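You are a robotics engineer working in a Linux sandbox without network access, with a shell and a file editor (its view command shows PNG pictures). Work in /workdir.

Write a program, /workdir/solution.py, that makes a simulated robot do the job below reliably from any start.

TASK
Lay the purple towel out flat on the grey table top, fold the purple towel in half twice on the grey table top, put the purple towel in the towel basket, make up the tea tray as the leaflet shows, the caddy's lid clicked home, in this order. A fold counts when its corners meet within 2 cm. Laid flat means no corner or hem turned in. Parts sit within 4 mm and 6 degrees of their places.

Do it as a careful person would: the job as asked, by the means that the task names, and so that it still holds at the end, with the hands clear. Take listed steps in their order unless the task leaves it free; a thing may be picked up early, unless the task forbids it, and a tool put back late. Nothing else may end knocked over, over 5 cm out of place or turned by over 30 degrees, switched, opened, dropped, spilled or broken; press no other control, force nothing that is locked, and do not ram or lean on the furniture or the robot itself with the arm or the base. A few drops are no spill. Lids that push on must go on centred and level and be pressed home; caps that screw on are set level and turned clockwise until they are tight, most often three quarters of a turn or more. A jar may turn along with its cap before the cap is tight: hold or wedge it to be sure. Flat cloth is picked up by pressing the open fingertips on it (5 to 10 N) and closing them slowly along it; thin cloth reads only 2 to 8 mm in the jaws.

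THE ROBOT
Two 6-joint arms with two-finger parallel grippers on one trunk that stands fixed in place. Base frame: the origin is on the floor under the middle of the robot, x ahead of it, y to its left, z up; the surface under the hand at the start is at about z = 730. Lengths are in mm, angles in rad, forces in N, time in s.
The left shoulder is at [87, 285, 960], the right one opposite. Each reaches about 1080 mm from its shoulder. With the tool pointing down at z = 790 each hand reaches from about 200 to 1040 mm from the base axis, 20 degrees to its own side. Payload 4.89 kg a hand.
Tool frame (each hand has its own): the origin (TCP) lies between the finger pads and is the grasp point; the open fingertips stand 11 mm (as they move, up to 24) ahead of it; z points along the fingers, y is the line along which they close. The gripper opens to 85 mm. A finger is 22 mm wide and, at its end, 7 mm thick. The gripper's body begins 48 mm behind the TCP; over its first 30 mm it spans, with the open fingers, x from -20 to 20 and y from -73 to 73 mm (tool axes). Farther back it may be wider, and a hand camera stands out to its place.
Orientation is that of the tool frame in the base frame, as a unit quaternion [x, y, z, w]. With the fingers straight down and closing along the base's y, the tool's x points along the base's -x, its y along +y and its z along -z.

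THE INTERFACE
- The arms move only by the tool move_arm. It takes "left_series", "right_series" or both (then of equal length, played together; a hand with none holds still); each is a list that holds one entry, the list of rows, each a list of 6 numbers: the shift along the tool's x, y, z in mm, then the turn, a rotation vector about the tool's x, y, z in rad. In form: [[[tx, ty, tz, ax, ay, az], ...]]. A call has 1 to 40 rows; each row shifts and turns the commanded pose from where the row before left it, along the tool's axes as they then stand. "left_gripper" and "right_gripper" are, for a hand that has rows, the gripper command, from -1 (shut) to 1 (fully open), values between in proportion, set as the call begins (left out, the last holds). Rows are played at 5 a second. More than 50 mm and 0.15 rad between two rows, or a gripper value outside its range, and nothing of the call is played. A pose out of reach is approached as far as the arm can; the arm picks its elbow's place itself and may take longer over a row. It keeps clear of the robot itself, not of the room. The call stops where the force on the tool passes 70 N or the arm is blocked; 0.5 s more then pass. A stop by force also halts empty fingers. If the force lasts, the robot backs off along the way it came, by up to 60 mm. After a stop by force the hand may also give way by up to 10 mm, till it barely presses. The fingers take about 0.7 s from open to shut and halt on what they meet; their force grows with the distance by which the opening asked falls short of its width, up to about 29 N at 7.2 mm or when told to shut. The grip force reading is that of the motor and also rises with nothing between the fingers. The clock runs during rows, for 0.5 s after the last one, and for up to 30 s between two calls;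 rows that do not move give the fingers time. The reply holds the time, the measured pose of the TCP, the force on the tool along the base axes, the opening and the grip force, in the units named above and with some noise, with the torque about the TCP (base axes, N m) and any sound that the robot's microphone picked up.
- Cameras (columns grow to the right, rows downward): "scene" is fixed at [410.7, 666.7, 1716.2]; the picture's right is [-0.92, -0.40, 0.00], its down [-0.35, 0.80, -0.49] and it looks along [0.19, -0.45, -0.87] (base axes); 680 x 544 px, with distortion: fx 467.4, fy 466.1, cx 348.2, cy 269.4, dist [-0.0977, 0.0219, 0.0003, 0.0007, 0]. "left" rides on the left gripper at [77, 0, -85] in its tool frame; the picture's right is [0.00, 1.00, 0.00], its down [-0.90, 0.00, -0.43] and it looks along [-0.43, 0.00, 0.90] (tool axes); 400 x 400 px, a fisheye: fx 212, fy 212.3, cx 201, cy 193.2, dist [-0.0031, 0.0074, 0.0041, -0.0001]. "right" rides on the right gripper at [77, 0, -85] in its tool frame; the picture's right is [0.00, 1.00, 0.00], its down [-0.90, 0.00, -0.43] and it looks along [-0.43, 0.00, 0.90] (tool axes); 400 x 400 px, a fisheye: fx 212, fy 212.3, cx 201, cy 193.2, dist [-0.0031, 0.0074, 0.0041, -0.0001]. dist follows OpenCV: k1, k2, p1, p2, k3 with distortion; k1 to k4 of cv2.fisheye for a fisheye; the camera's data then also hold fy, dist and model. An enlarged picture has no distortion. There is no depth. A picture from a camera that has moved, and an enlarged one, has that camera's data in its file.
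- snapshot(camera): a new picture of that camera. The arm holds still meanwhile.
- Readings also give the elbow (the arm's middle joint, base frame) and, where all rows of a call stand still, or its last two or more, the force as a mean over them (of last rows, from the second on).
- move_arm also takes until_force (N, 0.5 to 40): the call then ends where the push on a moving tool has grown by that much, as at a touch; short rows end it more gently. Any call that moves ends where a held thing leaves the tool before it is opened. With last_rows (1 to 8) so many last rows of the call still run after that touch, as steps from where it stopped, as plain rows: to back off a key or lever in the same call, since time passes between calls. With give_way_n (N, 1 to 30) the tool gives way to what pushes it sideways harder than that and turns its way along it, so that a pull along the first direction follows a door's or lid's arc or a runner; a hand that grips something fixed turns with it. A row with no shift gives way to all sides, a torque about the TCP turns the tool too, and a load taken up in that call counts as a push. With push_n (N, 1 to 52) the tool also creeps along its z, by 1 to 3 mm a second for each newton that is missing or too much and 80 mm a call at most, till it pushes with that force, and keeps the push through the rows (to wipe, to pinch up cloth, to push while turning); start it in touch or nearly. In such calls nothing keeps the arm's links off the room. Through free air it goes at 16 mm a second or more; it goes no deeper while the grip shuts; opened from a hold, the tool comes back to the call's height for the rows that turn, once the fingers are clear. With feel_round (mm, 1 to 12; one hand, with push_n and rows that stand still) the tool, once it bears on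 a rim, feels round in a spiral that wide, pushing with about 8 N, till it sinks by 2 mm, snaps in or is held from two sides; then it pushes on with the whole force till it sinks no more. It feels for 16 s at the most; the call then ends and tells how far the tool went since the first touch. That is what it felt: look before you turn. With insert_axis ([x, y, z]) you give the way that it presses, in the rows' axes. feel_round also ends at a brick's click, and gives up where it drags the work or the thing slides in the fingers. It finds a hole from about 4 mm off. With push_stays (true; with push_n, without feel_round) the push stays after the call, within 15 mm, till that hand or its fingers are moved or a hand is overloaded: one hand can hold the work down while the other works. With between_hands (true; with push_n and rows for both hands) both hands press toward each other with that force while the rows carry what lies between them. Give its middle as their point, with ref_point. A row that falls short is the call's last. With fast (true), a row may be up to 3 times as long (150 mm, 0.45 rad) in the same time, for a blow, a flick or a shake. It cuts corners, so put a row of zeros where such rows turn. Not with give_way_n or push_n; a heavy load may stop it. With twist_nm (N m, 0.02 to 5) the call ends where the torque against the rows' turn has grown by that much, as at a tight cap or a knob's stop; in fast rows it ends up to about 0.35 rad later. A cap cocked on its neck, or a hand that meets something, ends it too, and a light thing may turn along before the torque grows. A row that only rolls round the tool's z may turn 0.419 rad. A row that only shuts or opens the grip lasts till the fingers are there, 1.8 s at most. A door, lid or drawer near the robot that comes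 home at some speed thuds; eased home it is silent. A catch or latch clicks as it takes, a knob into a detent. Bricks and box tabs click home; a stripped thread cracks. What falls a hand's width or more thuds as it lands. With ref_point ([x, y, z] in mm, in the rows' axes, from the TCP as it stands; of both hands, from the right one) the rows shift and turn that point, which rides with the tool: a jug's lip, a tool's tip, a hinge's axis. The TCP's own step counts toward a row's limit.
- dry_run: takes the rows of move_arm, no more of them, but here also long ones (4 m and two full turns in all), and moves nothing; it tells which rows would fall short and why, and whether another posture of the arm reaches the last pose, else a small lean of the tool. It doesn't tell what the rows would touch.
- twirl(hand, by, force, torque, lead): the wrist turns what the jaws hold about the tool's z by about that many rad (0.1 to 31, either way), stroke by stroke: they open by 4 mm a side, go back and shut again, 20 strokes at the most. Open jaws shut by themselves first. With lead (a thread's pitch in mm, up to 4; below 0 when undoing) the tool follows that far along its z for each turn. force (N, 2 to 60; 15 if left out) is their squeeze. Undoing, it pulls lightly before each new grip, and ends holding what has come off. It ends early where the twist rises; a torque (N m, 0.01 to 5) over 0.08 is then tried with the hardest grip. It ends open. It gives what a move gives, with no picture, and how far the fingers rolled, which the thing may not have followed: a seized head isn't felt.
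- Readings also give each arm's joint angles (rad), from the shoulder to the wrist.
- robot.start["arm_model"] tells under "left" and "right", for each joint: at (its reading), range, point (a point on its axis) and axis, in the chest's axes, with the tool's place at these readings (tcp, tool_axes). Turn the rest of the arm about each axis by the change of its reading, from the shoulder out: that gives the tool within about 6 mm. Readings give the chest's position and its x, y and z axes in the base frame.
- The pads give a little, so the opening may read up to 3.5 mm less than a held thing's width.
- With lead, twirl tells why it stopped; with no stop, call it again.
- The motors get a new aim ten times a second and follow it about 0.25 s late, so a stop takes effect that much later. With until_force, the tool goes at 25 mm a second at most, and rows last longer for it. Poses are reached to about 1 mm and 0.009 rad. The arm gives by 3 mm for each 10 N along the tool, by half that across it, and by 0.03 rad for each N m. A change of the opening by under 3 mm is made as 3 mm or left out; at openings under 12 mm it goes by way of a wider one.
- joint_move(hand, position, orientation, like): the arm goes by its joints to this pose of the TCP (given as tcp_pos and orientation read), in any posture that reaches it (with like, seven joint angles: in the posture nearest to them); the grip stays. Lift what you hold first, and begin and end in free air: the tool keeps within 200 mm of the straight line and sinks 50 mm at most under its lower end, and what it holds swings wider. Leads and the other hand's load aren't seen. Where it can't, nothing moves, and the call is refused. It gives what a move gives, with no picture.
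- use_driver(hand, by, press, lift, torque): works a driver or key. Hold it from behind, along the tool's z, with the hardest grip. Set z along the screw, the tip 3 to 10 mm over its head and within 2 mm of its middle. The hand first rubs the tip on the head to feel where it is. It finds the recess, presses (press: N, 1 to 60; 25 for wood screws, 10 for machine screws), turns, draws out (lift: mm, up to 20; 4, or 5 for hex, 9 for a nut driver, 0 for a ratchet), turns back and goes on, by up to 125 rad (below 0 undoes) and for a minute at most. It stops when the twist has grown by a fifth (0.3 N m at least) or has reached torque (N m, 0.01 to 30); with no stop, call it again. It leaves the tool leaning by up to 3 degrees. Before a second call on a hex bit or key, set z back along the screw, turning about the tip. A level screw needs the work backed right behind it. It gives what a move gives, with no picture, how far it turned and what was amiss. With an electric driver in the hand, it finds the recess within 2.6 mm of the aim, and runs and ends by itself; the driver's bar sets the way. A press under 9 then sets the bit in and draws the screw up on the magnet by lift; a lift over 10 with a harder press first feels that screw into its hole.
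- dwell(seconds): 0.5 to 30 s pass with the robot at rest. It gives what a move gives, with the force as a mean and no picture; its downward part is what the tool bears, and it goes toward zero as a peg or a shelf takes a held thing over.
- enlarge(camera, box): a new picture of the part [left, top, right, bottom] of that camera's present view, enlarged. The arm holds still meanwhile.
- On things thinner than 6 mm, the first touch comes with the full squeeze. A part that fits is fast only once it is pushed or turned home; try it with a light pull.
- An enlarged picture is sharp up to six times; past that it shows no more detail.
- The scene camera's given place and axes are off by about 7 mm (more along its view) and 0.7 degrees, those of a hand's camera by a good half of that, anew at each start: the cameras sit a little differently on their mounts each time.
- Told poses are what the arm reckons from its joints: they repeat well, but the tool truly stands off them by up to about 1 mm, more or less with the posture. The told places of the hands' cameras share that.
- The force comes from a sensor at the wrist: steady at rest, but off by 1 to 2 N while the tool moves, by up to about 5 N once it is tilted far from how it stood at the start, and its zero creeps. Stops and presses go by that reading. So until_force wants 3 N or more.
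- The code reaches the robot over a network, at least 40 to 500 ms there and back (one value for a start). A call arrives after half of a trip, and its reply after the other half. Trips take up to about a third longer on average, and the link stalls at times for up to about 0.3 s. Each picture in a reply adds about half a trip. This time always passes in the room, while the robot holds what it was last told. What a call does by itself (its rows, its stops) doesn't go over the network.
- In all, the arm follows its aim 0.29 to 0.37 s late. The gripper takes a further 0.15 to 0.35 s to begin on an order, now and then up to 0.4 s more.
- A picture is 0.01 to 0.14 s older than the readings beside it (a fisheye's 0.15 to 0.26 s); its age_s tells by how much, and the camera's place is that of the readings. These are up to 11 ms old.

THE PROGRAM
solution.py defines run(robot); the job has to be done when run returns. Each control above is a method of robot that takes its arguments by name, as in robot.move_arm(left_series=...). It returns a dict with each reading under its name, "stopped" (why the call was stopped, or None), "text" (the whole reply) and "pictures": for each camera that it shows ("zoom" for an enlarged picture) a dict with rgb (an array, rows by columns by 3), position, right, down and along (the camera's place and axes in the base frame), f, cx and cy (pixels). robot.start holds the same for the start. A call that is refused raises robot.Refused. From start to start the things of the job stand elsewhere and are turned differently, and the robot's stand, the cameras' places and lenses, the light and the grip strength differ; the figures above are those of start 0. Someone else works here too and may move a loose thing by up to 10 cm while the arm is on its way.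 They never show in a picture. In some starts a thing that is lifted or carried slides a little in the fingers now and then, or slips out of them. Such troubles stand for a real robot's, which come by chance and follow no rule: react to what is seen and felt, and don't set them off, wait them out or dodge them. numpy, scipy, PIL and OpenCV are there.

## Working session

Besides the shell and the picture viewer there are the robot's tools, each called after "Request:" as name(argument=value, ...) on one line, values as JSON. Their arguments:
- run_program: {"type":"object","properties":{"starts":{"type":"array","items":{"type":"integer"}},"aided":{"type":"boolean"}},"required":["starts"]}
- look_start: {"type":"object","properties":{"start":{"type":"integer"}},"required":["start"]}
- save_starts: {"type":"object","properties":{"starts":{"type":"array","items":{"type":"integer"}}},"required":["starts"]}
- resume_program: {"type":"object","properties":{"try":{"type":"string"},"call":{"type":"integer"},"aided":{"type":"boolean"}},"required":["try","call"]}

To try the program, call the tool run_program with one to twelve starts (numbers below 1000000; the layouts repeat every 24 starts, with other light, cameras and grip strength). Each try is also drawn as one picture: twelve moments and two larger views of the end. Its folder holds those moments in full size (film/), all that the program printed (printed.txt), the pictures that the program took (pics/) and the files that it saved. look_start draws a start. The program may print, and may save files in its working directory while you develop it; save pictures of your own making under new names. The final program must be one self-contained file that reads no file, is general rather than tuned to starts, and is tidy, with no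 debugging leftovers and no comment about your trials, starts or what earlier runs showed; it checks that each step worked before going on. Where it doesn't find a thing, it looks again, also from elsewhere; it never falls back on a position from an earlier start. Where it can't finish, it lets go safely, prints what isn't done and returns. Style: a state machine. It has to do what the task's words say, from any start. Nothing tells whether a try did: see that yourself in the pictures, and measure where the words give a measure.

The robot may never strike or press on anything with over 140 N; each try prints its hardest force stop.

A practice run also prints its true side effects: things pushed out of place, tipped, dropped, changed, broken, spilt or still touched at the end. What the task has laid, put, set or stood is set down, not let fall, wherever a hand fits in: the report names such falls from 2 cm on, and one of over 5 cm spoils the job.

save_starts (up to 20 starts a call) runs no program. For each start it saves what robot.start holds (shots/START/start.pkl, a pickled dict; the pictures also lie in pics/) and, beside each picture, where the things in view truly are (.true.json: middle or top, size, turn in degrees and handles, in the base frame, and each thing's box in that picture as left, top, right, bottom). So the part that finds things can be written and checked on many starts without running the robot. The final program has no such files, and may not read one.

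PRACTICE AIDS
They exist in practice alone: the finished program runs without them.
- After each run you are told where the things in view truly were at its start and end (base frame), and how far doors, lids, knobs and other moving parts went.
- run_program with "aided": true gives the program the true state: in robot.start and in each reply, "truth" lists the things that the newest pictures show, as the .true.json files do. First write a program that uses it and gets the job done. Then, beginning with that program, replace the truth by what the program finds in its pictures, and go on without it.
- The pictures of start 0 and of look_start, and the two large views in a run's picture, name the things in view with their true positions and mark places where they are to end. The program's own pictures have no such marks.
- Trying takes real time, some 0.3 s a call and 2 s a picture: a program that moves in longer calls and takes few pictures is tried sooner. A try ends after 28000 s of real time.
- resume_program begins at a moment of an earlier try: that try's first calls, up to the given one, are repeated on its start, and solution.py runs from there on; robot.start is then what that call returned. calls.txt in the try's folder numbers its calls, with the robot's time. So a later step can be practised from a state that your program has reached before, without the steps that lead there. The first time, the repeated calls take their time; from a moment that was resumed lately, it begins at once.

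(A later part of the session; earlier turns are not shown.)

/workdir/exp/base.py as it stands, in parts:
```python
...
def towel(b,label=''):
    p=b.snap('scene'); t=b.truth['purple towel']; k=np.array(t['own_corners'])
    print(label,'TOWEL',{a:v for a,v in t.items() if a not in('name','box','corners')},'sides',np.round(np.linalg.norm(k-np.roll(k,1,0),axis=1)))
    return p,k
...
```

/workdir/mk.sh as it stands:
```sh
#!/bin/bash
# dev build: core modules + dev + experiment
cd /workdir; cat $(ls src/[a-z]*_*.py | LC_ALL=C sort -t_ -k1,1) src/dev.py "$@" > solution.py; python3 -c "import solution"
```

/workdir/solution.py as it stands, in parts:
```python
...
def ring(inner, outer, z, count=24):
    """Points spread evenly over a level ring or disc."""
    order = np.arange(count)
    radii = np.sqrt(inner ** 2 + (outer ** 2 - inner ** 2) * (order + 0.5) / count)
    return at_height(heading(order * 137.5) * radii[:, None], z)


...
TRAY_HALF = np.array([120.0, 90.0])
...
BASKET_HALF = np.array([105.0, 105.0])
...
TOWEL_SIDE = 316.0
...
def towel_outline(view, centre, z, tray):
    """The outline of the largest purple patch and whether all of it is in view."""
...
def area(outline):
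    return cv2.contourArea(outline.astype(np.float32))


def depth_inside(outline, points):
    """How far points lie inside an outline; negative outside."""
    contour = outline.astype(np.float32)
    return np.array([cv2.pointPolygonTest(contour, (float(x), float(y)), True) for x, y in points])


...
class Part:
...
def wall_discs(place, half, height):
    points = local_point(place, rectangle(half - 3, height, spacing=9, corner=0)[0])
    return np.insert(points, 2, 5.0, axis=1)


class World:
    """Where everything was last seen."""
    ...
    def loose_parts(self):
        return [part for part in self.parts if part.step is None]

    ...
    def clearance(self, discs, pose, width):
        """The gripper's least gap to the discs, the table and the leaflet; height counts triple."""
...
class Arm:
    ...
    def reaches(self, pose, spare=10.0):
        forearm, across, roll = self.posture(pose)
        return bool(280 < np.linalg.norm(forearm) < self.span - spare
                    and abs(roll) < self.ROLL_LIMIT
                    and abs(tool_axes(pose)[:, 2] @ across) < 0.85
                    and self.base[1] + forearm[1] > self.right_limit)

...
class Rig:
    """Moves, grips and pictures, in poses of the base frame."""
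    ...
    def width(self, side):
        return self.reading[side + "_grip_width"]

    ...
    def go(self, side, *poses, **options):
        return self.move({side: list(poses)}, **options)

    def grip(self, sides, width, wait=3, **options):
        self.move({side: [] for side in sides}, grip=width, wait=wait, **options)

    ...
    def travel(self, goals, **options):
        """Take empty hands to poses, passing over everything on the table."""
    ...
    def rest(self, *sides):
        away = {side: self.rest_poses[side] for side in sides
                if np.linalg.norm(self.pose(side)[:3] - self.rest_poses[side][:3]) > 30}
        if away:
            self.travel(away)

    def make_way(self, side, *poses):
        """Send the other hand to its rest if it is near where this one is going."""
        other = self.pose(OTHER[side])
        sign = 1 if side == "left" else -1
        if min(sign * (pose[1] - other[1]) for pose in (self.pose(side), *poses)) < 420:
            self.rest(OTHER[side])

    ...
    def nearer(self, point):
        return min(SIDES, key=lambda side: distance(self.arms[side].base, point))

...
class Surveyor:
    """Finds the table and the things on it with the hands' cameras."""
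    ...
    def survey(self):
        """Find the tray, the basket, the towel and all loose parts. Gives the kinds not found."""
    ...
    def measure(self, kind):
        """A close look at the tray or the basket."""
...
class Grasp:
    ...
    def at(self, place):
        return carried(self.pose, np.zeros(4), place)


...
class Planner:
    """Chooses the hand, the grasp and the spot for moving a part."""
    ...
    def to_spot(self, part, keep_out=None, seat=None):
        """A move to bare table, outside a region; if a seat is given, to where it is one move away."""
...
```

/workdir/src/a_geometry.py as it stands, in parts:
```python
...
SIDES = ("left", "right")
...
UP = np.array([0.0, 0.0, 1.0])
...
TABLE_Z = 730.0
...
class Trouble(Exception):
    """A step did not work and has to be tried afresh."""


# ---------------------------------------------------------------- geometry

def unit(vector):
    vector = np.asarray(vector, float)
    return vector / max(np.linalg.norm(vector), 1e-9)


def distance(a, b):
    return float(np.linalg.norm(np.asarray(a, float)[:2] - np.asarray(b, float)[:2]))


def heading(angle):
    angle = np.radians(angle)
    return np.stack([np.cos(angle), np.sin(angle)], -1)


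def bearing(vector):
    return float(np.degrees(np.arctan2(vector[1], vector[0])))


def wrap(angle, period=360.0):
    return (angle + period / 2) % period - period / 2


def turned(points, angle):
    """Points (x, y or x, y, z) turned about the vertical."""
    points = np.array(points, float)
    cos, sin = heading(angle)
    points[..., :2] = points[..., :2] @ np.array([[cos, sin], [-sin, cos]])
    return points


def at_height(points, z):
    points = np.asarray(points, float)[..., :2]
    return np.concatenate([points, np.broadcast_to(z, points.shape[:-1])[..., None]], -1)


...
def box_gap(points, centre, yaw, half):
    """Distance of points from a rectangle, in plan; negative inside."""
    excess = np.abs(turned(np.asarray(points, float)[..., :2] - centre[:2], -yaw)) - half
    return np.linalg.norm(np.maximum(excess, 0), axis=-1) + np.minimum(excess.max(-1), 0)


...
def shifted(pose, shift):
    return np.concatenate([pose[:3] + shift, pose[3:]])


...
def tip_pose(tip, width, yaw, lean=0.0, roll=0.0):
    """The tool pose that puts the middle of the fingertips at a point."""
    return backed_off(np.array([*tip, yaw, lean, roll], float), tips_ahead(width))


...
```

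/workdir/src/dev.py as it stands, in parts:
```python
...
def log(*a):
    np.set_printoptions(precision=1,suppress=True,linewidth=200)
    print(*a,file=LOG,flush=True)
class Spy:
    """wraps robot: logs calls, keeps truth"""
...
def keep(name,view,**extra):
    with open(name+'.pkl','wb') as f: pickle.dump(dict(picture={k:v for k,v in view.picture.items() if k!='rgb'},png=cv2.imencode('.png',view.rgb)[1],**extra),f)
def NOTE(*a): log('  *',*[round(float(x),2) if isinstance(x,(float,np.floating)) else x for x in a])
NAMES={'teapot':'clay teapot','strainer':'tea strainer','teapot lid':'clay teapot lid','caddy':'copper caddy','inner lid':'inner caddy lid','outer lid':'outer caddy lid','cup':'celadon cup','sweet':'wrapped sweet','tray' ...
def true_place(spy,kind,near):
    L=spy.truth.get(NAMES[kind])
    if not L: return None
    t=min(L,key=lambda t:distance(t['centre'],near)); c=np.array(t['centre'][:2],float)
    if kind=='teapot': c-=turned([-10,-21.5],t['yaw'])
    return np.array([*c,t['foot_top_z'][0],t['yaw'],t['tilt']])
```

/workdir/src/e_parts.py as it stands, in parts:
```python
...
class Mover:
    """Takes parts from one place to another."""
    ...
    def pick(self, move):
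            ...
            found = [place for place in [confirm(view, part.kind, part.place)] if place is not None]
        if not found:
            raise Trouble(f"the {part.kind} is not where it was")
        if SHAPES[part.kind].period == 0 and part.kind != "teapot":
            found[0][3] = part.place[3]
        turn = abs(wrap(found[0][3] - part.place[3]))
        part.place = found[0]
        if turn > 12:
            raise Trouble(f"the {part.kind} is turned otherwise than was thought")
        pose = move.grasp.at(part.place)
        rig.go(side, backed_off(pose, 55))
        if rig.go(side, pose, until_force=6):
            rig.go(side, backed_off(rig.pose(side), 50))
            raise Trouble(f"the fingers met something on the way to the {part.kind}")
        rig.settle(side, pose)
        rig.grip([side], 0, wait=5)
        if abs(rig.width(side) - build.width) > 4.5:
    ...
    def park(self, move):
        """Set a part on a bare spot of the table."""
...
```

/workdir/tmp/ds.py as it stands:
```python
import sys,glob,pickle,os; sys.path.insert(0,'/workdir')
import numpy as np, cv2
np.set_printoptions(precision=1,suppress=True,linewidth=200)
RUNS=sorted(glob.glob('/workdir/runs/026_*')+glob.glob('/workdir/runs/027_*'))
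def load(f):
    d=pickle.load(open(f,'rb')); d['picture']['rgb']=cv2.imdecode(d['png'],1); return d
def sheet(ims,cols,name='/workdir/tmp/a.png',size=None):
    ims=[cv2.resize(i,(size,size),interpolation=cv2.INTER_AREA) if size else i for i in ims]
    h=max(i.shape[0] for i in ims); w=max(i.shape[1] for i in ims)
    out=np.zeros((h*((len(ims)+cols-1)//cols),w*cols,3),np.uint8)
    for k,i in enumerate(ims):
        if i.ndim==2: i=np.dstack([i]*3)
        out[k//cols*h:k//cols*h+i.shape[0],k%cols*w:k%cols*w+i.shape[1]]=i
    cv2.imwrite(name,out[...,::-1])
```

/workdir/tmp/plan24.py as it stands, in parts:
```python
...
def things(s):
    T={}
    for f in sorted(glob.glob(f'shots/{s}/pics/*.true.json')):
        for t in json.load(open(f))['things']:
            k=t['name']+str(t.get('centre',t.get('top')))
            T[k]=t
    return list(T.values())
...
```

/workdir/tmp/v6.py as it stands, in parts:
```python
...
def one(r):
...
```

```bash
cd /workdir; python3 - <<'E'
s=open('src/a_geometry.py').read()
s=s.replace('''    """A step did not work and has to be tried afresh."""
''','''    """A step did not work and has to be tried afresh."""


class Replan(Trouble):
    """A step has to be planned anew, but what is known of the table still holds."""
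''')
open('src/a_geometry.py','w').write(s)
s=open('src/e_parts.py').read()
s=s.replace('''raise Trouble(f"the {part.kind} is turned''','''raise Replan(f"the {part.kind} is turned''')
s=s.rstrip('\n')+'''

    def slide_tray(self, shift):
        """Pull the empty tray sideways by its wall."""
        rig, world = self.rig, self.world
        side = rig.nearer(world.tray)
        quarter = max(range(4), key=lambda each: heading(world.tray[3] + 90 * each)[1] * shift)
        outward = world.tray[3] + 90 * quarter
        wall = at_height(world.tray[:2] + heading(outward) * (TRAY_HALF[quarter % 2] - 2), TABLE_Z + 13.5)
        pose = tip_pose(wall, 4, wrap(outward - 90, 180))
        rig.make_way(side, pose)
        rig.travel({side: shifted(pose, UP * 40)}, grip=22)
        if rig.go(side, pose, until_force=6):
            raise Trouble("the fingers met something on the way to the tray's wall")
        rig.grip([side], 0, wait=5)
        if not 1 < rig.width(side) < 9:
            raise Trouble("the tray's wall is not between the fingers")
        rig.go(side, shifted(pose, (0, shift, 1)), speed=50)
        rig.grip([side], 22)
        rig.go(side, shifted(rig.pose(side), UP * 40))
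        world.tray = world.tray + [0, shift, 0, 0]


'''
open('src/e_parts.py','w').write(s)
E
cat > src/f_towel.py <<'E'
# --------------------------------------------------------------------- towel

def heap_tips(outline):
    """The outline's points that stand out most, as (sharpness, point, outward direction)."""
    low = outline.min(0) - 70
    mask = np.zeros((outline.max(0) - low + 70).astype(int)[::-1], np.float32)
    cv2.fillPoly(mask, [np.round(outline - low).astype(np.int32)], 1.0)

    def cloth_round(radius):
        offsets = ring(0, radius, 0, 150)[:, :2]
        x, y = np.moveaxis(np.round(outline[:, None] + offsets - low).astype(int), -1, 0)
        return mask[y, x], offsets

    near, offsets = cloth_round(30)
    sharpness = 1 - near.mean(1) - cloth_round(65)[0].mean(1)
    tips = []
    for index in np.argsort(-sharpness):
        if sharpness[index] > 0.1 and all(distance(outline[index], tip[1]) > 45 for tip in tips):
            tips.append((sharpness[index], outline[index], -unit(near[index] @ offsets)))
    return tips[:6]


def rectangle_corners(outline):
    """The corners of the four lines along an outline's sides, from near left round by near right."""
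    centre, _, angle = cv2.minAreaRect(outline.astype(np.float32))
    square = turned(outline - centre, -wrap(angle, 90))
    half = np.abs(square).max(0)
    sides = []
    for axis, sign in ((1, 1), (0, -1), (1, -1), (0, 1)):
        chosen = (square[:, axis] * sign > half[axis] * 0.6) & (np.abs(square[:, 1 - axis]) < half[1 - axis] - 22)
        if chosen.sum() < 10:
            return None
        *along, x, y = cv2.fitLine(outline[chosen].astype(np.float32), cv2.DIST_HUBER, 1.5, 0.01, 0.01).ravel()
        normal = turned(along, 90)
        sides.append((normal, normal @ [x, y]))
    return np.array([np.linalg.solve([a[0], b[0]], [a[1], b[1]]) for a, b in zip(sides, sides[1:] + sides[:1])])


def side_lengths(corners):
    """The lengths of the near, right, far and left side."""
    return np.linalg.norm(corners - np.roll(corners, -1, 0), axis=1)


def corner_axes(corners):
    """The directions away from the robot and to the left, along a rectangle's sides."""
    left = unit(corners[0] - corners[1] + corners[3] - corners[2]
                + turned(corners[3] - corners[0] + corners[2] - corners[1], 90))
    return turned(left, -90), left


class Towel:
    """Spreads, folds and stows the towel."""

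    NEAR_HEM = 34.0
    HANDS_APART = 248.0

    def __init__(self, rig, world):
        self.rig, self.world = rig, world
        self.zone = None
        self.holders = []

    def look(self, centre, z, side=None):
        """The towel's outline, from a picture that shows all of it."""
        rig, world = self.rig, self.world
        for radius, height in ((225, 430), (260, 490), (260, 490)):
            view = rig.look(side or rig.nearer(centre), centre, radius, height)
            outline, whole = towel_outline(view, centre, TABLE_Z + z, world.tray)
            if outline is None:
                break
            world.towel = outline
            if whole:
                KEEP(view, outline)
                return outline
            centre = (outline.min(0) + outline.max(0)) / 2
        raise Trouble("the towel is not where it was")

    def middle(self):
        return (self.world.towel.min(0) + self.world.towel.max(0)) / 2

    def flat_corners(self, outline):
        """The corners of the towel if it lies flat with nothing turned in, else None."""
        corners = rectangle_corners(outline)
        if corners is None:
            return None
        NOTE("flat?", side_lengths(corners), depth_inside(outline, corners), area(outline) / TOWEL_SIDE ** 2)
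        flat = (np.abs(side_lengths(corners) - TOWEL_SIDE).max() < 16
                and depth_inside(outline, corners).min() > -13
                and area(outline) > 0.95 * TOWEL_SIDE ** 2)
        return corners if flat else None

    def pinch(self, poses, width, stages, start=4.0):
        """Press open fingertips on the cloth at poses and close them along it."""
        rig = self.rig
        rig.travel({side: shifted(pose, UP * 70) for side, pose in poses.items()}, grip=width)
        rig.move({side: [shifted(pose, UP * start)] for side, pose in poses.items()}, speed=120)
        rig.grip(poses, width, wait=4 + int(start / 3), push_n=7)
        self.holders = sorted({*self.holders, *poses})
        for stage in stages:
            rig.grip(poses, stage, push_n=7)
        self.check_hold()

    def check_hold(self):
        if any(self.rig.width(side) < 1.5 for side in self.holders):
            raise Trouble("the towel is not between the fingers")

    def pinch_hem(self, side, point, outward, width, inset, thickness, stages):
        """Pinch all layers at a hem: the outer finger slides on the table, the inner one stays."""
        rig = self.rig
        yaw = wrap(bearing(outward) - 90, 180)
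        sign = np.sign(heading(yaw + 90) @ outward)

        def pose(opening):
            tilt = np.arcsin(min(0.35, thickness / (opening + 7)))
            middle = point - outward * (inset + (width - max(opening, 8)) / 2)
            tip = at_height(middle, TABLE_Z + (opening / 2 + 7) * np.sin(tilt))
            return tip_pose(tip, opening, yaw, 0, -sign * np.degrees(tilt))

        rig.make_way(side, pose(width))
        rig.travel({side: shifted(pose(width), UP * 70)}, grip=width)
        rig.go(side, shifted(pose(width), UP * 4), speed=120)
        rig.grip([side], width, wait=4, push_n=8)
        self.holders = [side]
        for before, after in zip((width, *stages), stages):
            step = (pose(after) - pose(before)) * [1, 1, 0, 1, 1, 1]
            rig.go(side, rig.pose(side) + step, speed=max(np.linalg.norm(step[:2]) * 1.7, 1), grip=after, wait=1, push_n=8)
        self.check_hold()

    def let_go(self, width=30):
        rig = self.rig
        rig.grip(self.holders, width)
        sides, self.holders = self.holders, []
        rig.move({side: [shifted(rig.pose(side), UP * 80)] for side in sides}, speed=120)

    def tip_grips(self, outline):
        """Poses for one or both hands on the tips that most likely are neighbouring corners."""
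        rig, world = self.rig, self.world
        world.towel = None
        discs = world.discs()
        world.towel = outline
        options = {side: [] for side in SIDES}
        for (sharpness, point, outward), side in product(heap_tips(outline), SIDES):
            yaw = bearing(outward) + (-90 if side == "left" else 90)
            pose = tip_pose(at_height(point - outward * 26, TABLE_Z + 6), 46, wrap(yaw))
            if rig.arms[side].reaches(pose) and abs(pose[3]) < 135 and world.clearance(discs, pose, 46) > 3:
                options[side].append((sharpness, pose))
        pairs = [(a + b + distance(left, right) / 1500, left, right)
                 for (a, left), (b, right) in product(options["left"], options["right"])
                 if left[1] - right[1] > 130 and distance(left, right) < TOWEL_SIDE - 15]
        if pairs:
            return dict(zip(SIDES, max(pairs, key=lambda pair: pair[0])[1:]))
        singles = [(sharpness, side, pose) for side in SIDES for sharpness, pose in options[side]]
        if not singles:
            raise Trouble("no corner of the towel can be reached")
        _, side, pose = max(singles, key=lambda single: single[0])
        return {side: pose}

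    def held_at(self, x, z):
        """Paths' poses for the holding hands, side by side over the folding place."""
        apart = self.HANDS_APART / 2
        return {side: np.array([x, self.zone[1] + (apart if side == "left" else -apart), z, 0, 0, 0])
                for side in self.holders}

    def lead(self, stations, **options):
        poses = [self.held_at(self.world.front + depth, z) for depth, z in stations]
        self.rig.move({side: [each[side] for each in poses] for side in self.holders}, **options)

    def spread(self, outline):
        """Lift the towel by two corners and draw it onto the table over the front edge."""
        rig = self.rig
        grips = self.tip_grips(outline)
        rig.rest(*set(SIDES) - set(grips))
        self.pinch(grips, 46, (25, 12, 0), start=16)
        rig.move({side: [shifted(rig.pose(side), UP * 40)] for side in grips}, speed=80)
        middle = np.mean(list(grips.values()), 0)
        apart = min(distance(*grips.values()), self.HANDS_APART) / 2 if len(grips) == 2 else 0
        rig.move({side: [np.array([middle[0] - 40, middle[1] + (apart if side == "left" else -apart), 1120, 0, 0, 0])]
                  for side in grips}, speed=140)
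        self.check_hold()
        self.lay_out()

    def lay_out(self):
        self.lead([(-40, 1120), (-40, 950)], speed=200, wait=2)
        self.lead([(62, 860), (162, 800), (self.NEAR_HEM + 270, 775), (self.NEAR_HEM + 270, 760)], speed=125)
        self.let_go()

    def fold_first(self, corners):
        """Both hands bring the far corners onto the near ones."""
        away, left = corner_axes(corners)
        starts, ends = {}, {}
        for side, far, near, sign in (("left", 3, 0, 1), ("right", 2, 1, -1)):
            inward = -left * sign * 18
            starts[side] = tip_pose(at_height(corners[far] + inward - away * 14, TABLE_Z + 6), 40, bearing(away) - 90 * sign)
            ends[side] = corners[near] + inward + away * TUNE("f1", 48)
        self.pinch(starts, 40, (0,))
        arc = np.linspace(0, np.pi, 12)[1:]
        self.rig.move({side: [np.array([*(start[:2] + (ends[side] - start[:2]) * (1 - np.cos(angle)) / 2),
                                        760 + 8 * angle / np.pi + 95 * np.sin(angle), *start[3:]]) for angle in arc]
                       for side, start in starts.items()})
        self.check_hold()
        self.let_go()

    def fold_second(self, corners):
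        """One hand brings the right end of the strip onto the left one."""
        away, left = corner_axes(corners)
        self.pinch_hem("right", corners[1] + away * 60, -left, 44, 14, 8, (28, 16, 0))
        start = self.rig.pose("right")[:2] + left * 20
        end = corners[0] + away * 60 - left * TUNE("f2", 25)
        self.rig.go("right", *[np.array([*(start + (end - start) * share), z, bearing(away), 0, 0])
                               for share, z in ((0, 825), (0.2, 855), (0.4, 868), (0.6, 860), (0.8, 830), (0.93, 800), (1, 782))])
        self.check_hold()
        self.let_go()


E
cat > src/g_job.py <<'E'
# ----------------------------------------------------------------------- job

class Job:
    """The state machine: each state does one step, checks it and names the next state."""

    def __init__(self, robot):
        self.rig, self.world = Rig(robot), World()
        self.surveyor = Surveyor(self.rig, self.world)
        self.planner = Planner(self.rig, self.world)
        self.mover = Mover(self.rig, self.world)
        self.towel = Towel(self.rig, self.world)
        self.tray_shift = 0.0

    def choose_folding_place(self):
        """Where the towel will lie flat, and how far the tray has to make room for it."""
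        world, half = self.world, np.full(2, TOWEL_SIDE / 2)
        x = world.front + Towel.NEAR_HEM + half[0]
        tray, basket = wall_discs(world.tray, TRAY_HALF, 20), wall_discs(world.basket, BASKET_HALF, 28)
        away = np.sign(world.tray[1] - world.basket[1])
        choices = []
        for shift, y in product(away * np.arange(0, 200, 10), np.arange(world.right + 200, world.left - 200, 5)):
            zone = np.array([x, y])
            spare = min(box_gap(tray[:, :2] + [0, shift], zone, 0, half).min() - 22,
                        box_gap(basket, zone, 0, half).min() - 42)
            if spare >= 0 and all(self.rig.arms[side].reaches(np.array([x + half[0], y + sign * half[1], 760, 0, 0, 0]))
                                  for side, sign in zip(SIDES, (1, -1))):
                crowd = sum(box_gap(part.place, zone, 0, half) < 78 for part in world.loose_parts())
                choices.append((100 * (shift != 0) + abs(shift) + 12 * crowd - 3 * min(spare, 12), y, shift))
        if not choices:
            raise Trouble("there is no room to spread the towel")
        _, y, shift = min(choices)
        return np.array([x, y]), shift

    def keep_out(self, shift):
        """How far points are from what the towel and the sliding tray need."""
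        world = self.world

        def gap(points):
            gaps = [box_gap(points, self.towel.zone, 0, np.full(2, TOWEL_SIDE / 2)) - 48,
                    -depth_inside(world.towel, points[:, :2]) - 35]
            if shift:
                gaps += [box_gap(points, world.tray[:2] + [0, shift * share], world.tray[3], TRAY_HALF) - margin
                         for share, margin in ((0.5, 12), (1, 12))]
                gaps.append(np.linalg.norm(points[:, :2] - world.tray[:2] - [0, shift + np.sign(shift) * 120], axis=1) - 60)
            return np.min(gaps, 0)
        return gap

    def make_room(self):
        self.towel.look(self.towel.middle(), 8)
        self.towel.zone, shift = self.choose_folding_place()
        NOTE("zone", self.towel.zone, shift)
        gap = self.keep_out(shift)
        while True:
            in_the_way = [part for part in self.world.loose_parts() if (gap(part.discs()) < part.discs()[:, 2]).any()]
            if not in_the_way:
                break
            moves = (self.planner.to_spot(part, lambda points: gap(points) - 8)
                     for part in sorted(in_the_way, key=lambda part: -part.place[1]))
            move = next(filter(None, moves), None)
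            if move is None:
                raise Trouble(f"the {in_the_way[0].kind} cannot be moved out of the towel's way")
            NOTE("park", move.part.kind, move.part.place, move.side, move.grasp.at(move.part.place), move.target)
            self.mover.park(move)
        if shift:
            self.surveyor.measure("tray")
            self.mover.slide_tray(shift)
            self.tray_shift += shift
            self.surveyor.measure("tray")


E
cat >> src/dev.py <<'E'
KN=[0]
def KEEP(view,outline): KN[0]+=1; keep(f'towel{KN[0]}',view,outline=outline,grey=view.grey,position=view.position,axes=view.axes)
TUNES={}
def TUNE(k,v): return TUNES.get(k,v)
def towel_truth(spy,label):
    t=spy.truth['purple towel'][0]; k=np.array(t['own_corners']); log('TOWEL',label,k.astype(int).tolist(),t['lies_open'],t['top_z']); return k
def world_errors(spy,world):
    for kind,p in [('tray',world.tray),('basket',world.basket)]+[(q.kind,q.place) for q in world.parts]:
        t=true_place(spy,kind,p)
        if t is not None: log('  err',kind,p,t[:2]-p[:2],round(wrap(t[3]-p[3],90 if kind=='basket' else 360),1) if kind in('tray','basket','teapot','sweet') else '')
E
cat > exp/t1.py <<'E'
import traceback
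def run(robot):
    spy=Spy(robot); job=Job(spy); w=job.world; T=job.towel
    try:
        log('missing',job.surveyor.survey(),w.front,w.left,job.rig.mounts); world_errors(spy,w)
        job.make_room(); world_errors(spy,w)
        o=T.look(T.middle(),8); towel_truth(spy,'heap'); log(heap_tips(o))
        T.spread(o); o=T.look(T.zone,5); towel_truth(spy,'flat'); k=T.flat_corners(o); log('corners',k)
        T.fold_first(k); o=T.look(T.zone-[70,0],10); towel_truth(spy,'fold1'); k=rectangle_corners(o); log('corners',k,side_lengths(k))
        T.fold_second(k); o=T.look(T.zone+[-70,70],14); towel_truth(spy,'fold2'); k=rectangle_corners(o); log('corners',k,side_lengths(k))
    except Exception as e: log(traceback.format_exc())
    pickle.dump((w,job.rig.mounts,job.rig.greys,T.zone,job.tray_shift),open('state.pkl','wb'))
    log('real',time.time()-spy.t0)
E
./mk.sh exp/t1.py; cat > tmp/p1.py <<'E'
from ds import *
from solution import *
from plan24 import things
import time
K={v:k for k,v in NAMES.items()}
class FakeRobot:
    def __init__(s,n): s.start=pickle.load(open(f'/workdir/shots/{n}/start.pkl','rb'))
def make(n):
    os.chdir('/workdir'); T=things(n); job=Job(FakeRobot(n)); w=job.world
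    tab=[t for t in T if 'table' in t['name']]
    tab=tab[0]['top'] if tab else {9:[858,120,730]}.get(n)
    if tab is None: return None
    w.front=tab[0]-370; w.left=tab[1]+670; w.right=tab[1]-670; job.rig.arms['right'].right_limit=w.right+30
    heap=np.array([[115,110],[110,50],[70,-40],[-20,-122],[-30,-70],[-70,-85],[-95,-30],[-95,60],[-50,90],[0,70]])
    for t in T:
        if t['name']=='purple towel': w.towel=heap+np.array(t['centre'][:2])
        k=K.get(t['name'])
        if not k: continue
        c=np.array(t['centre'][:2],float)
        if k=='teapot': c-=turned([-10,-21.5],t['yaw'])
        p=np.array([*c,730,t['yaw']])
        if k in('tray','basket'): setattr(w,k,p)
        else: w.parts.append(Part(k,p))
    return job
if __name__=='__main__':
  for n in range(28):
    j=make(n); print(n,None if j is None else (len(j.world.parts),j.world.tray is not None,j.world.basket is not None),end='; ')
E
cd tmp; python3 p1.py
```

```text
0 (9, True, True); 1 (9, True, True); 2 (9, True, True); 3 (9, True, True); 4 (9, True, False); 5 (9, True, True); 6 (9, True, True); 7 (9, True, True); 8 (9, True, True); 9 (9, True, True); 10 (9, True, True); 11 (9, True, True); 12 (9, True, True); 13 (9, True, True); 14 (9, True, True); 15 (9, True, True); 16 (9, True, True); 17 (9, True, True); 18 (9, True, True); 19 (9, True, True); 20 (9, True, True); 21 (9, True, True); 22 (9, True, False); 23 (9, True, True); 24 (9, True, True); 25 (9, True, True); 26 (9, True, True); 27 (9, True, True); 
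```

```bash
cd /workdir; ls; ls src exp tmp; wc -l src/*.py; cat mk.sh; cat src/a_geometry.py
```

```text
exp
mk.sh
pics
runs
shots
solution.py
src
start0
tmp
exp:
asm.py
base.py
data1.py
e1.py
e10.py
e11.py
e12.py
e13.py
e14.py
e2.py
e3.py
e4.py
e5.py
e6.py
e7.py
e8.py
e9.py
t1.py

src:
a2_view.py
a3_things.py
a4_world.py
a_geometry.py
b_rig.py
c_survey.py
d_plan.py
dev.py
e_parts.py
f_towel.py
g_job.py

tmp:
a.png
b.png
c.png
ds.py
last8.py
ld.py
leaf.py
m.py
m0.png
m12.png
m18.png
m6.png
mont.py
mounts.pkl
p1.py
plan24.py
tile.py
tray_meas.py
v1.py
v2.py
v3.py
v4.py
v5.py
v6.py
v7.py
v8.py
v9.py
  208 src/a2_view.py
  171 src/a3_things.py
   72 src/a4_world.py
  145 src/a_geometry.py
  196 src/b_rig.py
  159 src/c_survey.py
  136 src/d_plan.py
   54 src/dev.py
  168 src/e_parts.py
  213 src/f_towel.py
   70 src/g_job.py
 1592 total
#!/bin/bash
# dev build: core modules + dev + experiment
cd /workdir; cat $(ls src/[a-z]*_*.py | LC_ALL=C sort -t_ -k1,1) src/dev.py "$@" > solution.py; python3 -c "import solution"
"""Fold the purple towel into its basket, then make up the tea tray.

Lengths are in mm and angles in degrees, in the robot's base frame. A tool pose
is [x, y, z, yaw, lean, roll]: with all angles zero the fingers point straight
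down and close along y. Lean tips them toward the yawed x, roll toward the yawed y.
"""
from dataclasses import dataclass
from itertools import product

import cv2
import numpy as np
from scipy.optimize import least_squares
from scipy.spatial.transform import Rotation

SIDES = ("left", "right")
OTHER = {"left": "right", "right": "left"}
UP = np.array([0.0, 0.0, 1.0])
TOOL_DOWN = np.diag([-1.0, 1.0, -1.0])
CAMERA_ON_TOOL = np.array([77.0, 0.0, -85.0])
FULL_OPEN = 85.0
TABLE_Z = 730.0
TABLE_SIZE = np.array([740.0, 1340.0])


class Trouble(Exception):
    """A step did not work and has to be tried afresh."""


class Replan(Trouble):
    """A step has to be planned anew, but what is known of the table still holds."""


# ---------------------------------------------------------------- geometry

def unit(vector):
    vector = np.asarray(vector, float)
    return vector / max(np.linalg.norm(vector), 1e-9)


def distance(a, b):
    return float(np.linalg.norm(np.asarray(a, float)[:2] - np.asarray(b, float)[:2]))


def heading(angle):
    angle = np.radians(angle)
    return np.stack([np.cos(angle), np.sin(angle)], -1)


def bearing(vector):
    return float(np.degrees(np.arctan2(vector[1], vector[0])))


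def wrap(angle, period=360.0):
    return (angle + period / 2) % period - period / 2


def turned(points, angle):
    """Points (x, y or x, y, z) turned about the vertical."""
    points = np.array(points, float)
    cos, sin = heading(angle)
    points[..., :2] = points[..., :2] @ np.array([[cos, sin], [-sin, cos]])
    return points


def at_height(points, z):
    points = np.asarray(points, float)[..., :2]
    return np.concatenate([points, np.broadcast_to(z, points.shape[:-1])[..., None]], -1)


def segment_gap(points, a, b):
    """Distance of points from the line segment a-b, in plan."""
    offsets = np.asarray(points, float)[..., :2] - a[:2]
    along = b[:2] - a[:2]
    share = np.clip(offsets @ along / max(along @ along, 1e-9), 0, 1)
    return np.linalg.norm(offsets - share[..., None] * along, axis=-1)


def box_gap(points, centre, yaw, half):
    """Distance of points from a rectangle, in plan; negative inside."""
    excess = np.abs(turned(np.asarray(points, float)[..., :2] - centre[:2], -yaw)) - half
    return np.linalg.norm(np.maximum(excess, 0), axis=-1) + np.minimum(excess.max(-1), 0)


def rotation(vector):
    return cv2.Rodrigues(np.array(vector, float))[0]


def tool_axes(pose):
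    yaw, lean, roll = np.radians(pose[3:])
    return rotation([0, 0, yaw]) @ rotation([roll, -lean, 0]) @ TOOL_DOWN


def pose_from(position, axes):
    fingers = axes[:, 2]
    tilt = unit(fingers[:2]) * np.arccos(np.clip(-fingers[2], -1, 1))
    upright = rotation([-tilt[1], tilt[0], 0]) @ axes @ TOOL_DOWN
    yaw = bearing(upright[:2, 0])
    return np.array([*position, yaw, *np.degrees(turned(tilt, -yaw))])


def shifted(pose, shift):
    return np.concatenate([pose[:3] + shift, pose[3:]])


def with_height(pose, z):
    return shifted(pose, UP * (z - pose[2]))


def backed_off(pose, length):
    return shifted(pose, -length * tool_axes(pose)[:, 2])


def carried(pose, start, end):
    """A pose moved along with a thing that goes from one place (x, y, z, yaw) to another."""
    turn = end[3] - start[3]
    return np.array([*(end[:3] + turned(pose[:3] - start[:3], turn)), pose[3] + turn, *pose[4:]])


def local_point(place, offset):
    """A point given in a thing's own frame, in the base frame."""
    return place[:3] + turned(offset, place[3])


def tips_ahead(width):
    """How far the fingertips stand ahead of the TCP at an opening."""
    return float(np.interp(width, [0, 20, 40, 60, 85], [24, 23.5, 21.5, 18, 11]))


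def tip_pose(tip, width, yaw, lean=0.0, roll=0.0):
    """The tool pose that puts the middle of the fingertips at a point."""
    return backed_off(np.array([*tip, yaw, lean, roll], float), tips_ahead(width))


def gripper_points(width):
    """Points on the gripper's hull, in tool axes."""
    half, tip = width / 2, tips_ahead(width)
    rows = [(11, half + 1, tip), (11, half + 7, tip), (8, half + 14, tip - 6),
            (11, half + 7, tip - 20), (8, half + 14, tip - 22), (13, half + 14, tip - 40),
            (15, half + 33, tip - 45), (15, (half + 105) / 2, tip - 68), (15, 71, tip - 88),
            (20, 20, -48), (38, 20, -100), (20, 38, -100), (45, 20, -170), (20, 45, -170)]
    points = [(sx * x, sy * y, z) for x, y, z in rows for sx in (-1, 0, 1) for sy in (-1, 1)]
    camera = [(63, -93), (85, -82), (100, -110), (-31, -83), (-57, -83)]
    return np.array(points + [(x, y, z) for x, z in camera for y in (-19, 0, 19)], float)
```

```bash
cd /workdir; cat src/a3_things.py src/a4_world.py
```

```text
# -------------------------------------------------------------------- things
# Each thing is described in its own frame: the origin is the middle of its foot.

TRAY_HALF = np.array([120.0, 90.0])
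TRAY_FLOOR = 8.0
BASKET_HALF = np.array([105.0, 105.0])
TEAPOT_SEAT, CADDY_SEAT, SWEET_SEAT = (-45, 22), (66, 42), (-62, -60)
CUP_SEATS = ((15, -50), (80, -35))
TOWEL_SIDE = 316.0
HANDLE = line((0, -56, 44), (0, -82, 55))
SPOUT = line((-50, 0, 45), (-60, 0, 55), 3)

SHAPES = {
    "teapot": Shape(joined(circle(27.8, 60), circle(31, 60, count=24)),
                    [("clay", ring(31, 39, 52), 0.55), ("dark", ring(0, 22, 60), 0.5)]),
    "strainer": Shape(joined(circle(23.6, 38), circle(31.2, 38)),
                      [("dark", ring(12, 22, 38), 0.15), ("plain", ring(0, 30, 38), 0.85),
                       ("no dark", ring(25.5, 29.5, 38), 0.6), ("no green", ring(0, 22, 38), 0.7)]),
    "teapot lid": Shape(circle(29, 8),
                        [("clay", ring(0, 25, 10), 0.8), ("no clay", ring(34, 40, 8), 0.7)]),
    "caddy": Shape(joined(circle(22.2, 64.5), circle(24.8, 64.5, count=24)),
                   [("dark", ring(0, 18, 64), 0.8), ("no warm", ring(0, 18, 64), 0.6),
                    ("warm", circle(27.5, 50, count=24)[0], 0.12)]),
    "inner lid": Shape(joined(circle(25, 8), circle(6.3, 17.5, count=24)),
                       [("yellow", ring(0, 4, 16, 8), 0.6), ("plain", ring(12, 22, 8), 0.7)]),
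    "outer lid": Shape(circle(28.7, 31),
                       [("warm", ring(0, 25, 31), 0.6), ("copper", ring(0, 26, 31), 0.2),
                        ("no clay", ring(0, 25, 31), 0.6), ("no warm", ring(40, 46, 20), 0.5)]),
    "cup": Shape(joined(circle(24.8, 56), circle(27.5, 56, count=24)),
                 [("green", ring(17, 26, 56), 0.6), ("no warm", circle(27.5, 50, count=24)[0], 0.92)]),
    "sweet": Shape(rectangle((40, 10), 17, spacing=4),
                   [("yellow", line((-36, 0, 17), (-28, 0, 17), 3), 0.6),
                    ("yellow", line((28, 0, 17), (36, 0, 17), 3), 0.6),
                    ("no yellow", line((-16, 0, 17), (16, 0, 17)), 0.7),
                    ("no yellow", rectangle((54, 25), 10, spacing=20)[0], 0.7)],
                   period=180, turn_step=8),
    "tray": Shape(joined(rectangle(TRAY_HALF, 20, spacing=12),
                         dark_ring(29.2, 33.6, 10, TEAPOT_SEAT), dark_ring(29.8, 34.2, 10, CADDY_SEAT),
                         *[dark_ring(19.2, 23.5, 10, seat) for seat in CUP_SEATS]),
                  [("red", rectangle(TRAY_HALF - 8, 14, spacing=120, corner=25)[0], 0.55),
                   ("red", rectangle(TRAY_HALF - 6, 16, spacing=30)[0], 0.55),
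                   ("no red", rectangle(TRAY_HALF + 12, 16, spacing=30)[0], 0.85)],
                  signed=True, least_score=0.2, spacing=8, period=360, turn_step=4),
    "basket": Shape(joined(rectangle(BASKET_HALF, 28, corner=20),
                           rectangle(BASKET_HALF - 4, 28, corner=20)),
                    [("warm", rectangle(BASKET_HALF - 12, 20, spacing=120, corner=15)[0], 0.85),
                     ("yellow", ring(0, 90, 4), 0.5),
                     ("no warm", rectangle(BASKET_HALF + 14, 20, spacing=30)[0], 0.7)],
                    least_score=0.15, spacing=8, period=90, turn_step=4.5),
}


BRACKETS = joined(rectangle((45.3, 14.9), 2, spacing=4), rectangle((41, 10.9), 2, spacing=4) * [[[1]], [[-1]]])
SHAPES.update({
    "large ring": Shape(dark_ring(29.5, 33.9, 2, (0, 0)), [], signed=True),
    "small ring": Shape(dark_ring(19.2, 23.5, 2, (0, 0)), [], signed=True),
    "brackets": Shape(BRACKETS[:, np.abs(BRACKETS[0, :, 0]) > 22], [], signed=True, least_score=0.15),
})


@dataclass
class Build:
    """A part's bulk as upright discs (x, y, radius, height), and how the fingers hold it."""

    discs: list
    tip_z: float
    width: float


BUILDS = {
    "teapot": Build([(0, 0, 45, 52), (0, 0, 32, 60), (-54, 0, 11, 62),
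                     (0, -54, 11, 54), (0, -66, 12, 60), (0, -77, 13, 66)], 45, 22),
    "strainer": Build([(0, 0, 32, 38)], 34, 62),
    "teapot lid": Build([(0, 0, 29, 14), (0, 0, 9, 29)], 19, 15.6),
    "caddy": Build([(0, 0, 29, 64)], 30, 58),
    "inner lid": Build([(0, 0, 25, 8), (0, 0, 7, 18)], 9, 12.9),
    "outer lid": Build([(0, 0, 29, 31)], 15, 56.7),
    "cup": Build([(0, 0, 28, 56)], 36, 55),
    "sweet": Build([(x, 0, 12.5, 17) for x in (-30, -15, 0, 15, 30)], 9, 20),
}


@dataclass
class Step:
    """A step of the leaflet: what goes where on the tray, how high, and into what."""

    kind: str
    seat: tuple
    z: float
    socket: str
    socket_z: float = TRAY_FLOOR


LEAFLET = [
    Step("teapot", TEAPOT_SEAT, TRAY_FLOOR, "large ring"),
    Step("strainer", TEAPOT_SEAT, 32, "teapot"),
    Step("teapot lid", TEAPOT_SEAT, 63, "strainer", 32),
    Step("caddy", CADDY_SEAT, TRAY_FLOOR, "large ring"),
    Step("inner lid", CADDY_SEAT, 66, "caddy"),
    Step("outer lid", CADDY_SEAT, 58, "inner lid", 66),
    Step("cup", CUP_SEATS[0], TRAY_FLOOR, "small ring"),
    Step("cup", CUP_SEATS[1], TRAY_FLOOR, "small ring"),
    Step("sweet", SWEET_SEAT, TRAY_FLOOR, "brackets"),
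]


def teapot_yaw(view, place):
    """The turn at which handle and spout lie on clay, or None."""
    yaws = np.arange(360.0)
    handle, spout = (view.share("clay", np.array([turned(points, yaw) for yaw in yaws]) + place[:3])
                     for points in (HANDLE, SPOUT))
    best = yaws[np.argmax(handle + 0.4 * spout)]
    weights = handle ** 2 * (np.abs(wrap(yaws - best)) < 25)
    if weights.max() < 0.4:
        return None
    return best + np.average(wrap(yaws - best), weights=weights)


def sweet_yaw(view, place):
    """The turn at which the label's first and densest character lies toward -x."""
    across = np.linspace(-5, 5, 9)
    patch = np.concatenate([line((-20, y, 17), (-12, y, 17)) for y in across])
    light = [view.sample(view.tones, turned(patch, yaw) + place[:3]).mean()
             for yaw in (place[3], place[3] + 180)]
    return place[3] + 180 * int(np.argmin(light))


def spot(view, kind, centre, radius, count=1):
    """Where things of a kind stand round a point: a list of (place, score)."""
    found = []
    for place, score in view.find(SHAPES[kind], centre, radius, count):
        yaw = {"teapot": teapot_yaw, "sweet": sweet_yaw}.get(kind, lambda *_: place[3])(view, place)
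        if yaw is not None:
            found.append((np.array([*place[:3], wrap(yaw)]), score))
    return found


def confirm(view, kind, place, span=8.0, turn_span=0.0):
    """The exact place of a thing that is expected close to a place, or None."""
    shape = SHAPES[kind]
    place, score, _ = view.fit(shape, place, span, turn_span)
    for colour, points, least in shape.patches[:1]:
        if view.share(colour, local_point(place, points)) < 0.7 * least:
            return None
    return place if score > shape.least_score else None


def towel_outline(view, centre, z, tray):
    """The outline of the largest purple patch and whether all of it is in view."""
    axis = ticks(330, 1.5)
    points = at_height(np.stack(np.meshgrid(axis, axis), -1) + centre[:2], z)
    purple = (view.sample(view.mask("purple"), points) > 0.5) & (box_gap(points, tray, tray[3], TRAY_HALF) > 0)
    purple = cv2.morphologyEx(purple.astype(np.uint8), cv2.MORPH_CLOSE, np.ones((5, 5), np.uint8))
    contours, _ = cv2.findContours(purple, cv2.RETR_EXTERNAL, cv2.CHAIN_APPROX_NONE)
    contour = max(contours, key=cv2.contourArea, default=None)
    if contour is None or cv2.contourArea(contour) * 1.5 ** 2 < 60 ** 2:
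        return None, False
    outline = points[contour[:, 0, 1], contour[:, 0, 0]]
    return outline[:, :2], bool(view.shows(outline, 4).all())


def area(outline):
    return cv2.contourArea(outline.astype(np.float32))


def depth_inside(outline, points):
    """How far points lie inside an outline; negative outside."""
    contour = outline.astype(np.float32)
    return np.array([cv2.pointPolygonTest(contour, (float(x), float(y)), True) for x, y in points])


# --------------------------------------------------------------------- world

@dataclass(eq=False)
class Part:
    kind: str
    place: np.ndarray
    step: Step = None

    def discs(self):
        discs = np.array(BUILDS[self.kind].discs, float)
        discs[:, :2] = turned(discs[:, :2], self.place[3]) + self.place[:2]
        discs[:, 3] += self.place[2]
        return discs


def wall_discs(place, half, height):
    points = local_point(place, rectangle(half - 3, height, spacing=9, corner=0)[0])
    return np.insert(points, 2, 5.0, axis=1)


class World:
    """Where everything was last seen."""

    LEAFLET_DEPTH = 478.0

    def __init__(self):
        self.front = self.left = self.right = None
        self.tray = self.basket = self.towel = None
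        self.parts = []

    def loose_parts(self):
        return [part for part in self.parts if part.step is None]

    def seat(self, step):
        return np.array([*local_point(self.tray, (*step.seat, step.z)), self.tray[3]])

    def towel_discs(self):
        if self.towel is None:
            return np.zeros((0, 4))
        low, high = self.towel.min(0), self.towel.max(0)
        grid = np.mgrid[low[0]:high[0]:20, low[1]:high[1]:20].reshape(2, -1).T
        inside = grid[depth_inside(self.towel, grid) > 4]
        return np.array([(x, y, 14, TABLE_Z + 45) for x, y in inside]).reshape(-1, 4)

    def discs(self, without=None):
        """Everything on the table as upright discs (x, y, radius, top)."""
        return np.concatenate([wall_discs(self.tray, TRAY_HALF, 20),
                               wall_discs(self.basket, BASKET_HALF, 28), self.towel_discs(),
                               *[part.discs() for part in self.parts if part is not without]])

    def clearance(self, discs, pose, width):
        """The gripper's least gap to the discs, the table and the leaflet; height counts triple."""
        points = pose[:3] + gripper_points(width) @ tool_axes(pose).T
        discs = discs[np.linalg.norm(discs[:, :2] - pose[:2], axis=1) < 260]
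        beside = np.linalg.norm(points[:, None, :2] - discs[:, :2], axis=-1) - discs[:, 2]
        gap = np.maximum(beside, 3 * (points[:, None, 2] - discs[:, 3])).min(initial=99)
        heights = points[:, 2] - TABLE_Z
        before = self.front + self.LEAFLET_DEPTH + 0.35 * heights - points[:, 0]
        aside = np.abs(points[:, 1] - (self.left + self.right) / 2) - 330
        return min(gap, 3 * heights.min(), np.maximum(before, aside).min() + 10,
                   points[:, 1].min() - self.right + 30)

    def room(self, discs, spots):
        """How much bare table there is round each spot."""
        gaps = (np.linalg.norm(spots[:, None, :2] - discs[:, :2], axis=-1) - discs[:, 2]).min(1)
        x, y = spots[:, 0], spots[:, 1]
        return np.min([gaps, box_gap(spots, self.tray, self.tray[3], TRAY_HALF),
                       box_gap(spots, self.basket, self.basket[3], BASKET_HALF),
                       x - self.front + 18, self.front + self.LEAFLET_DEPTH - x + 10,
                       self.left - y + 18, y - self.right + 18], 0)
```

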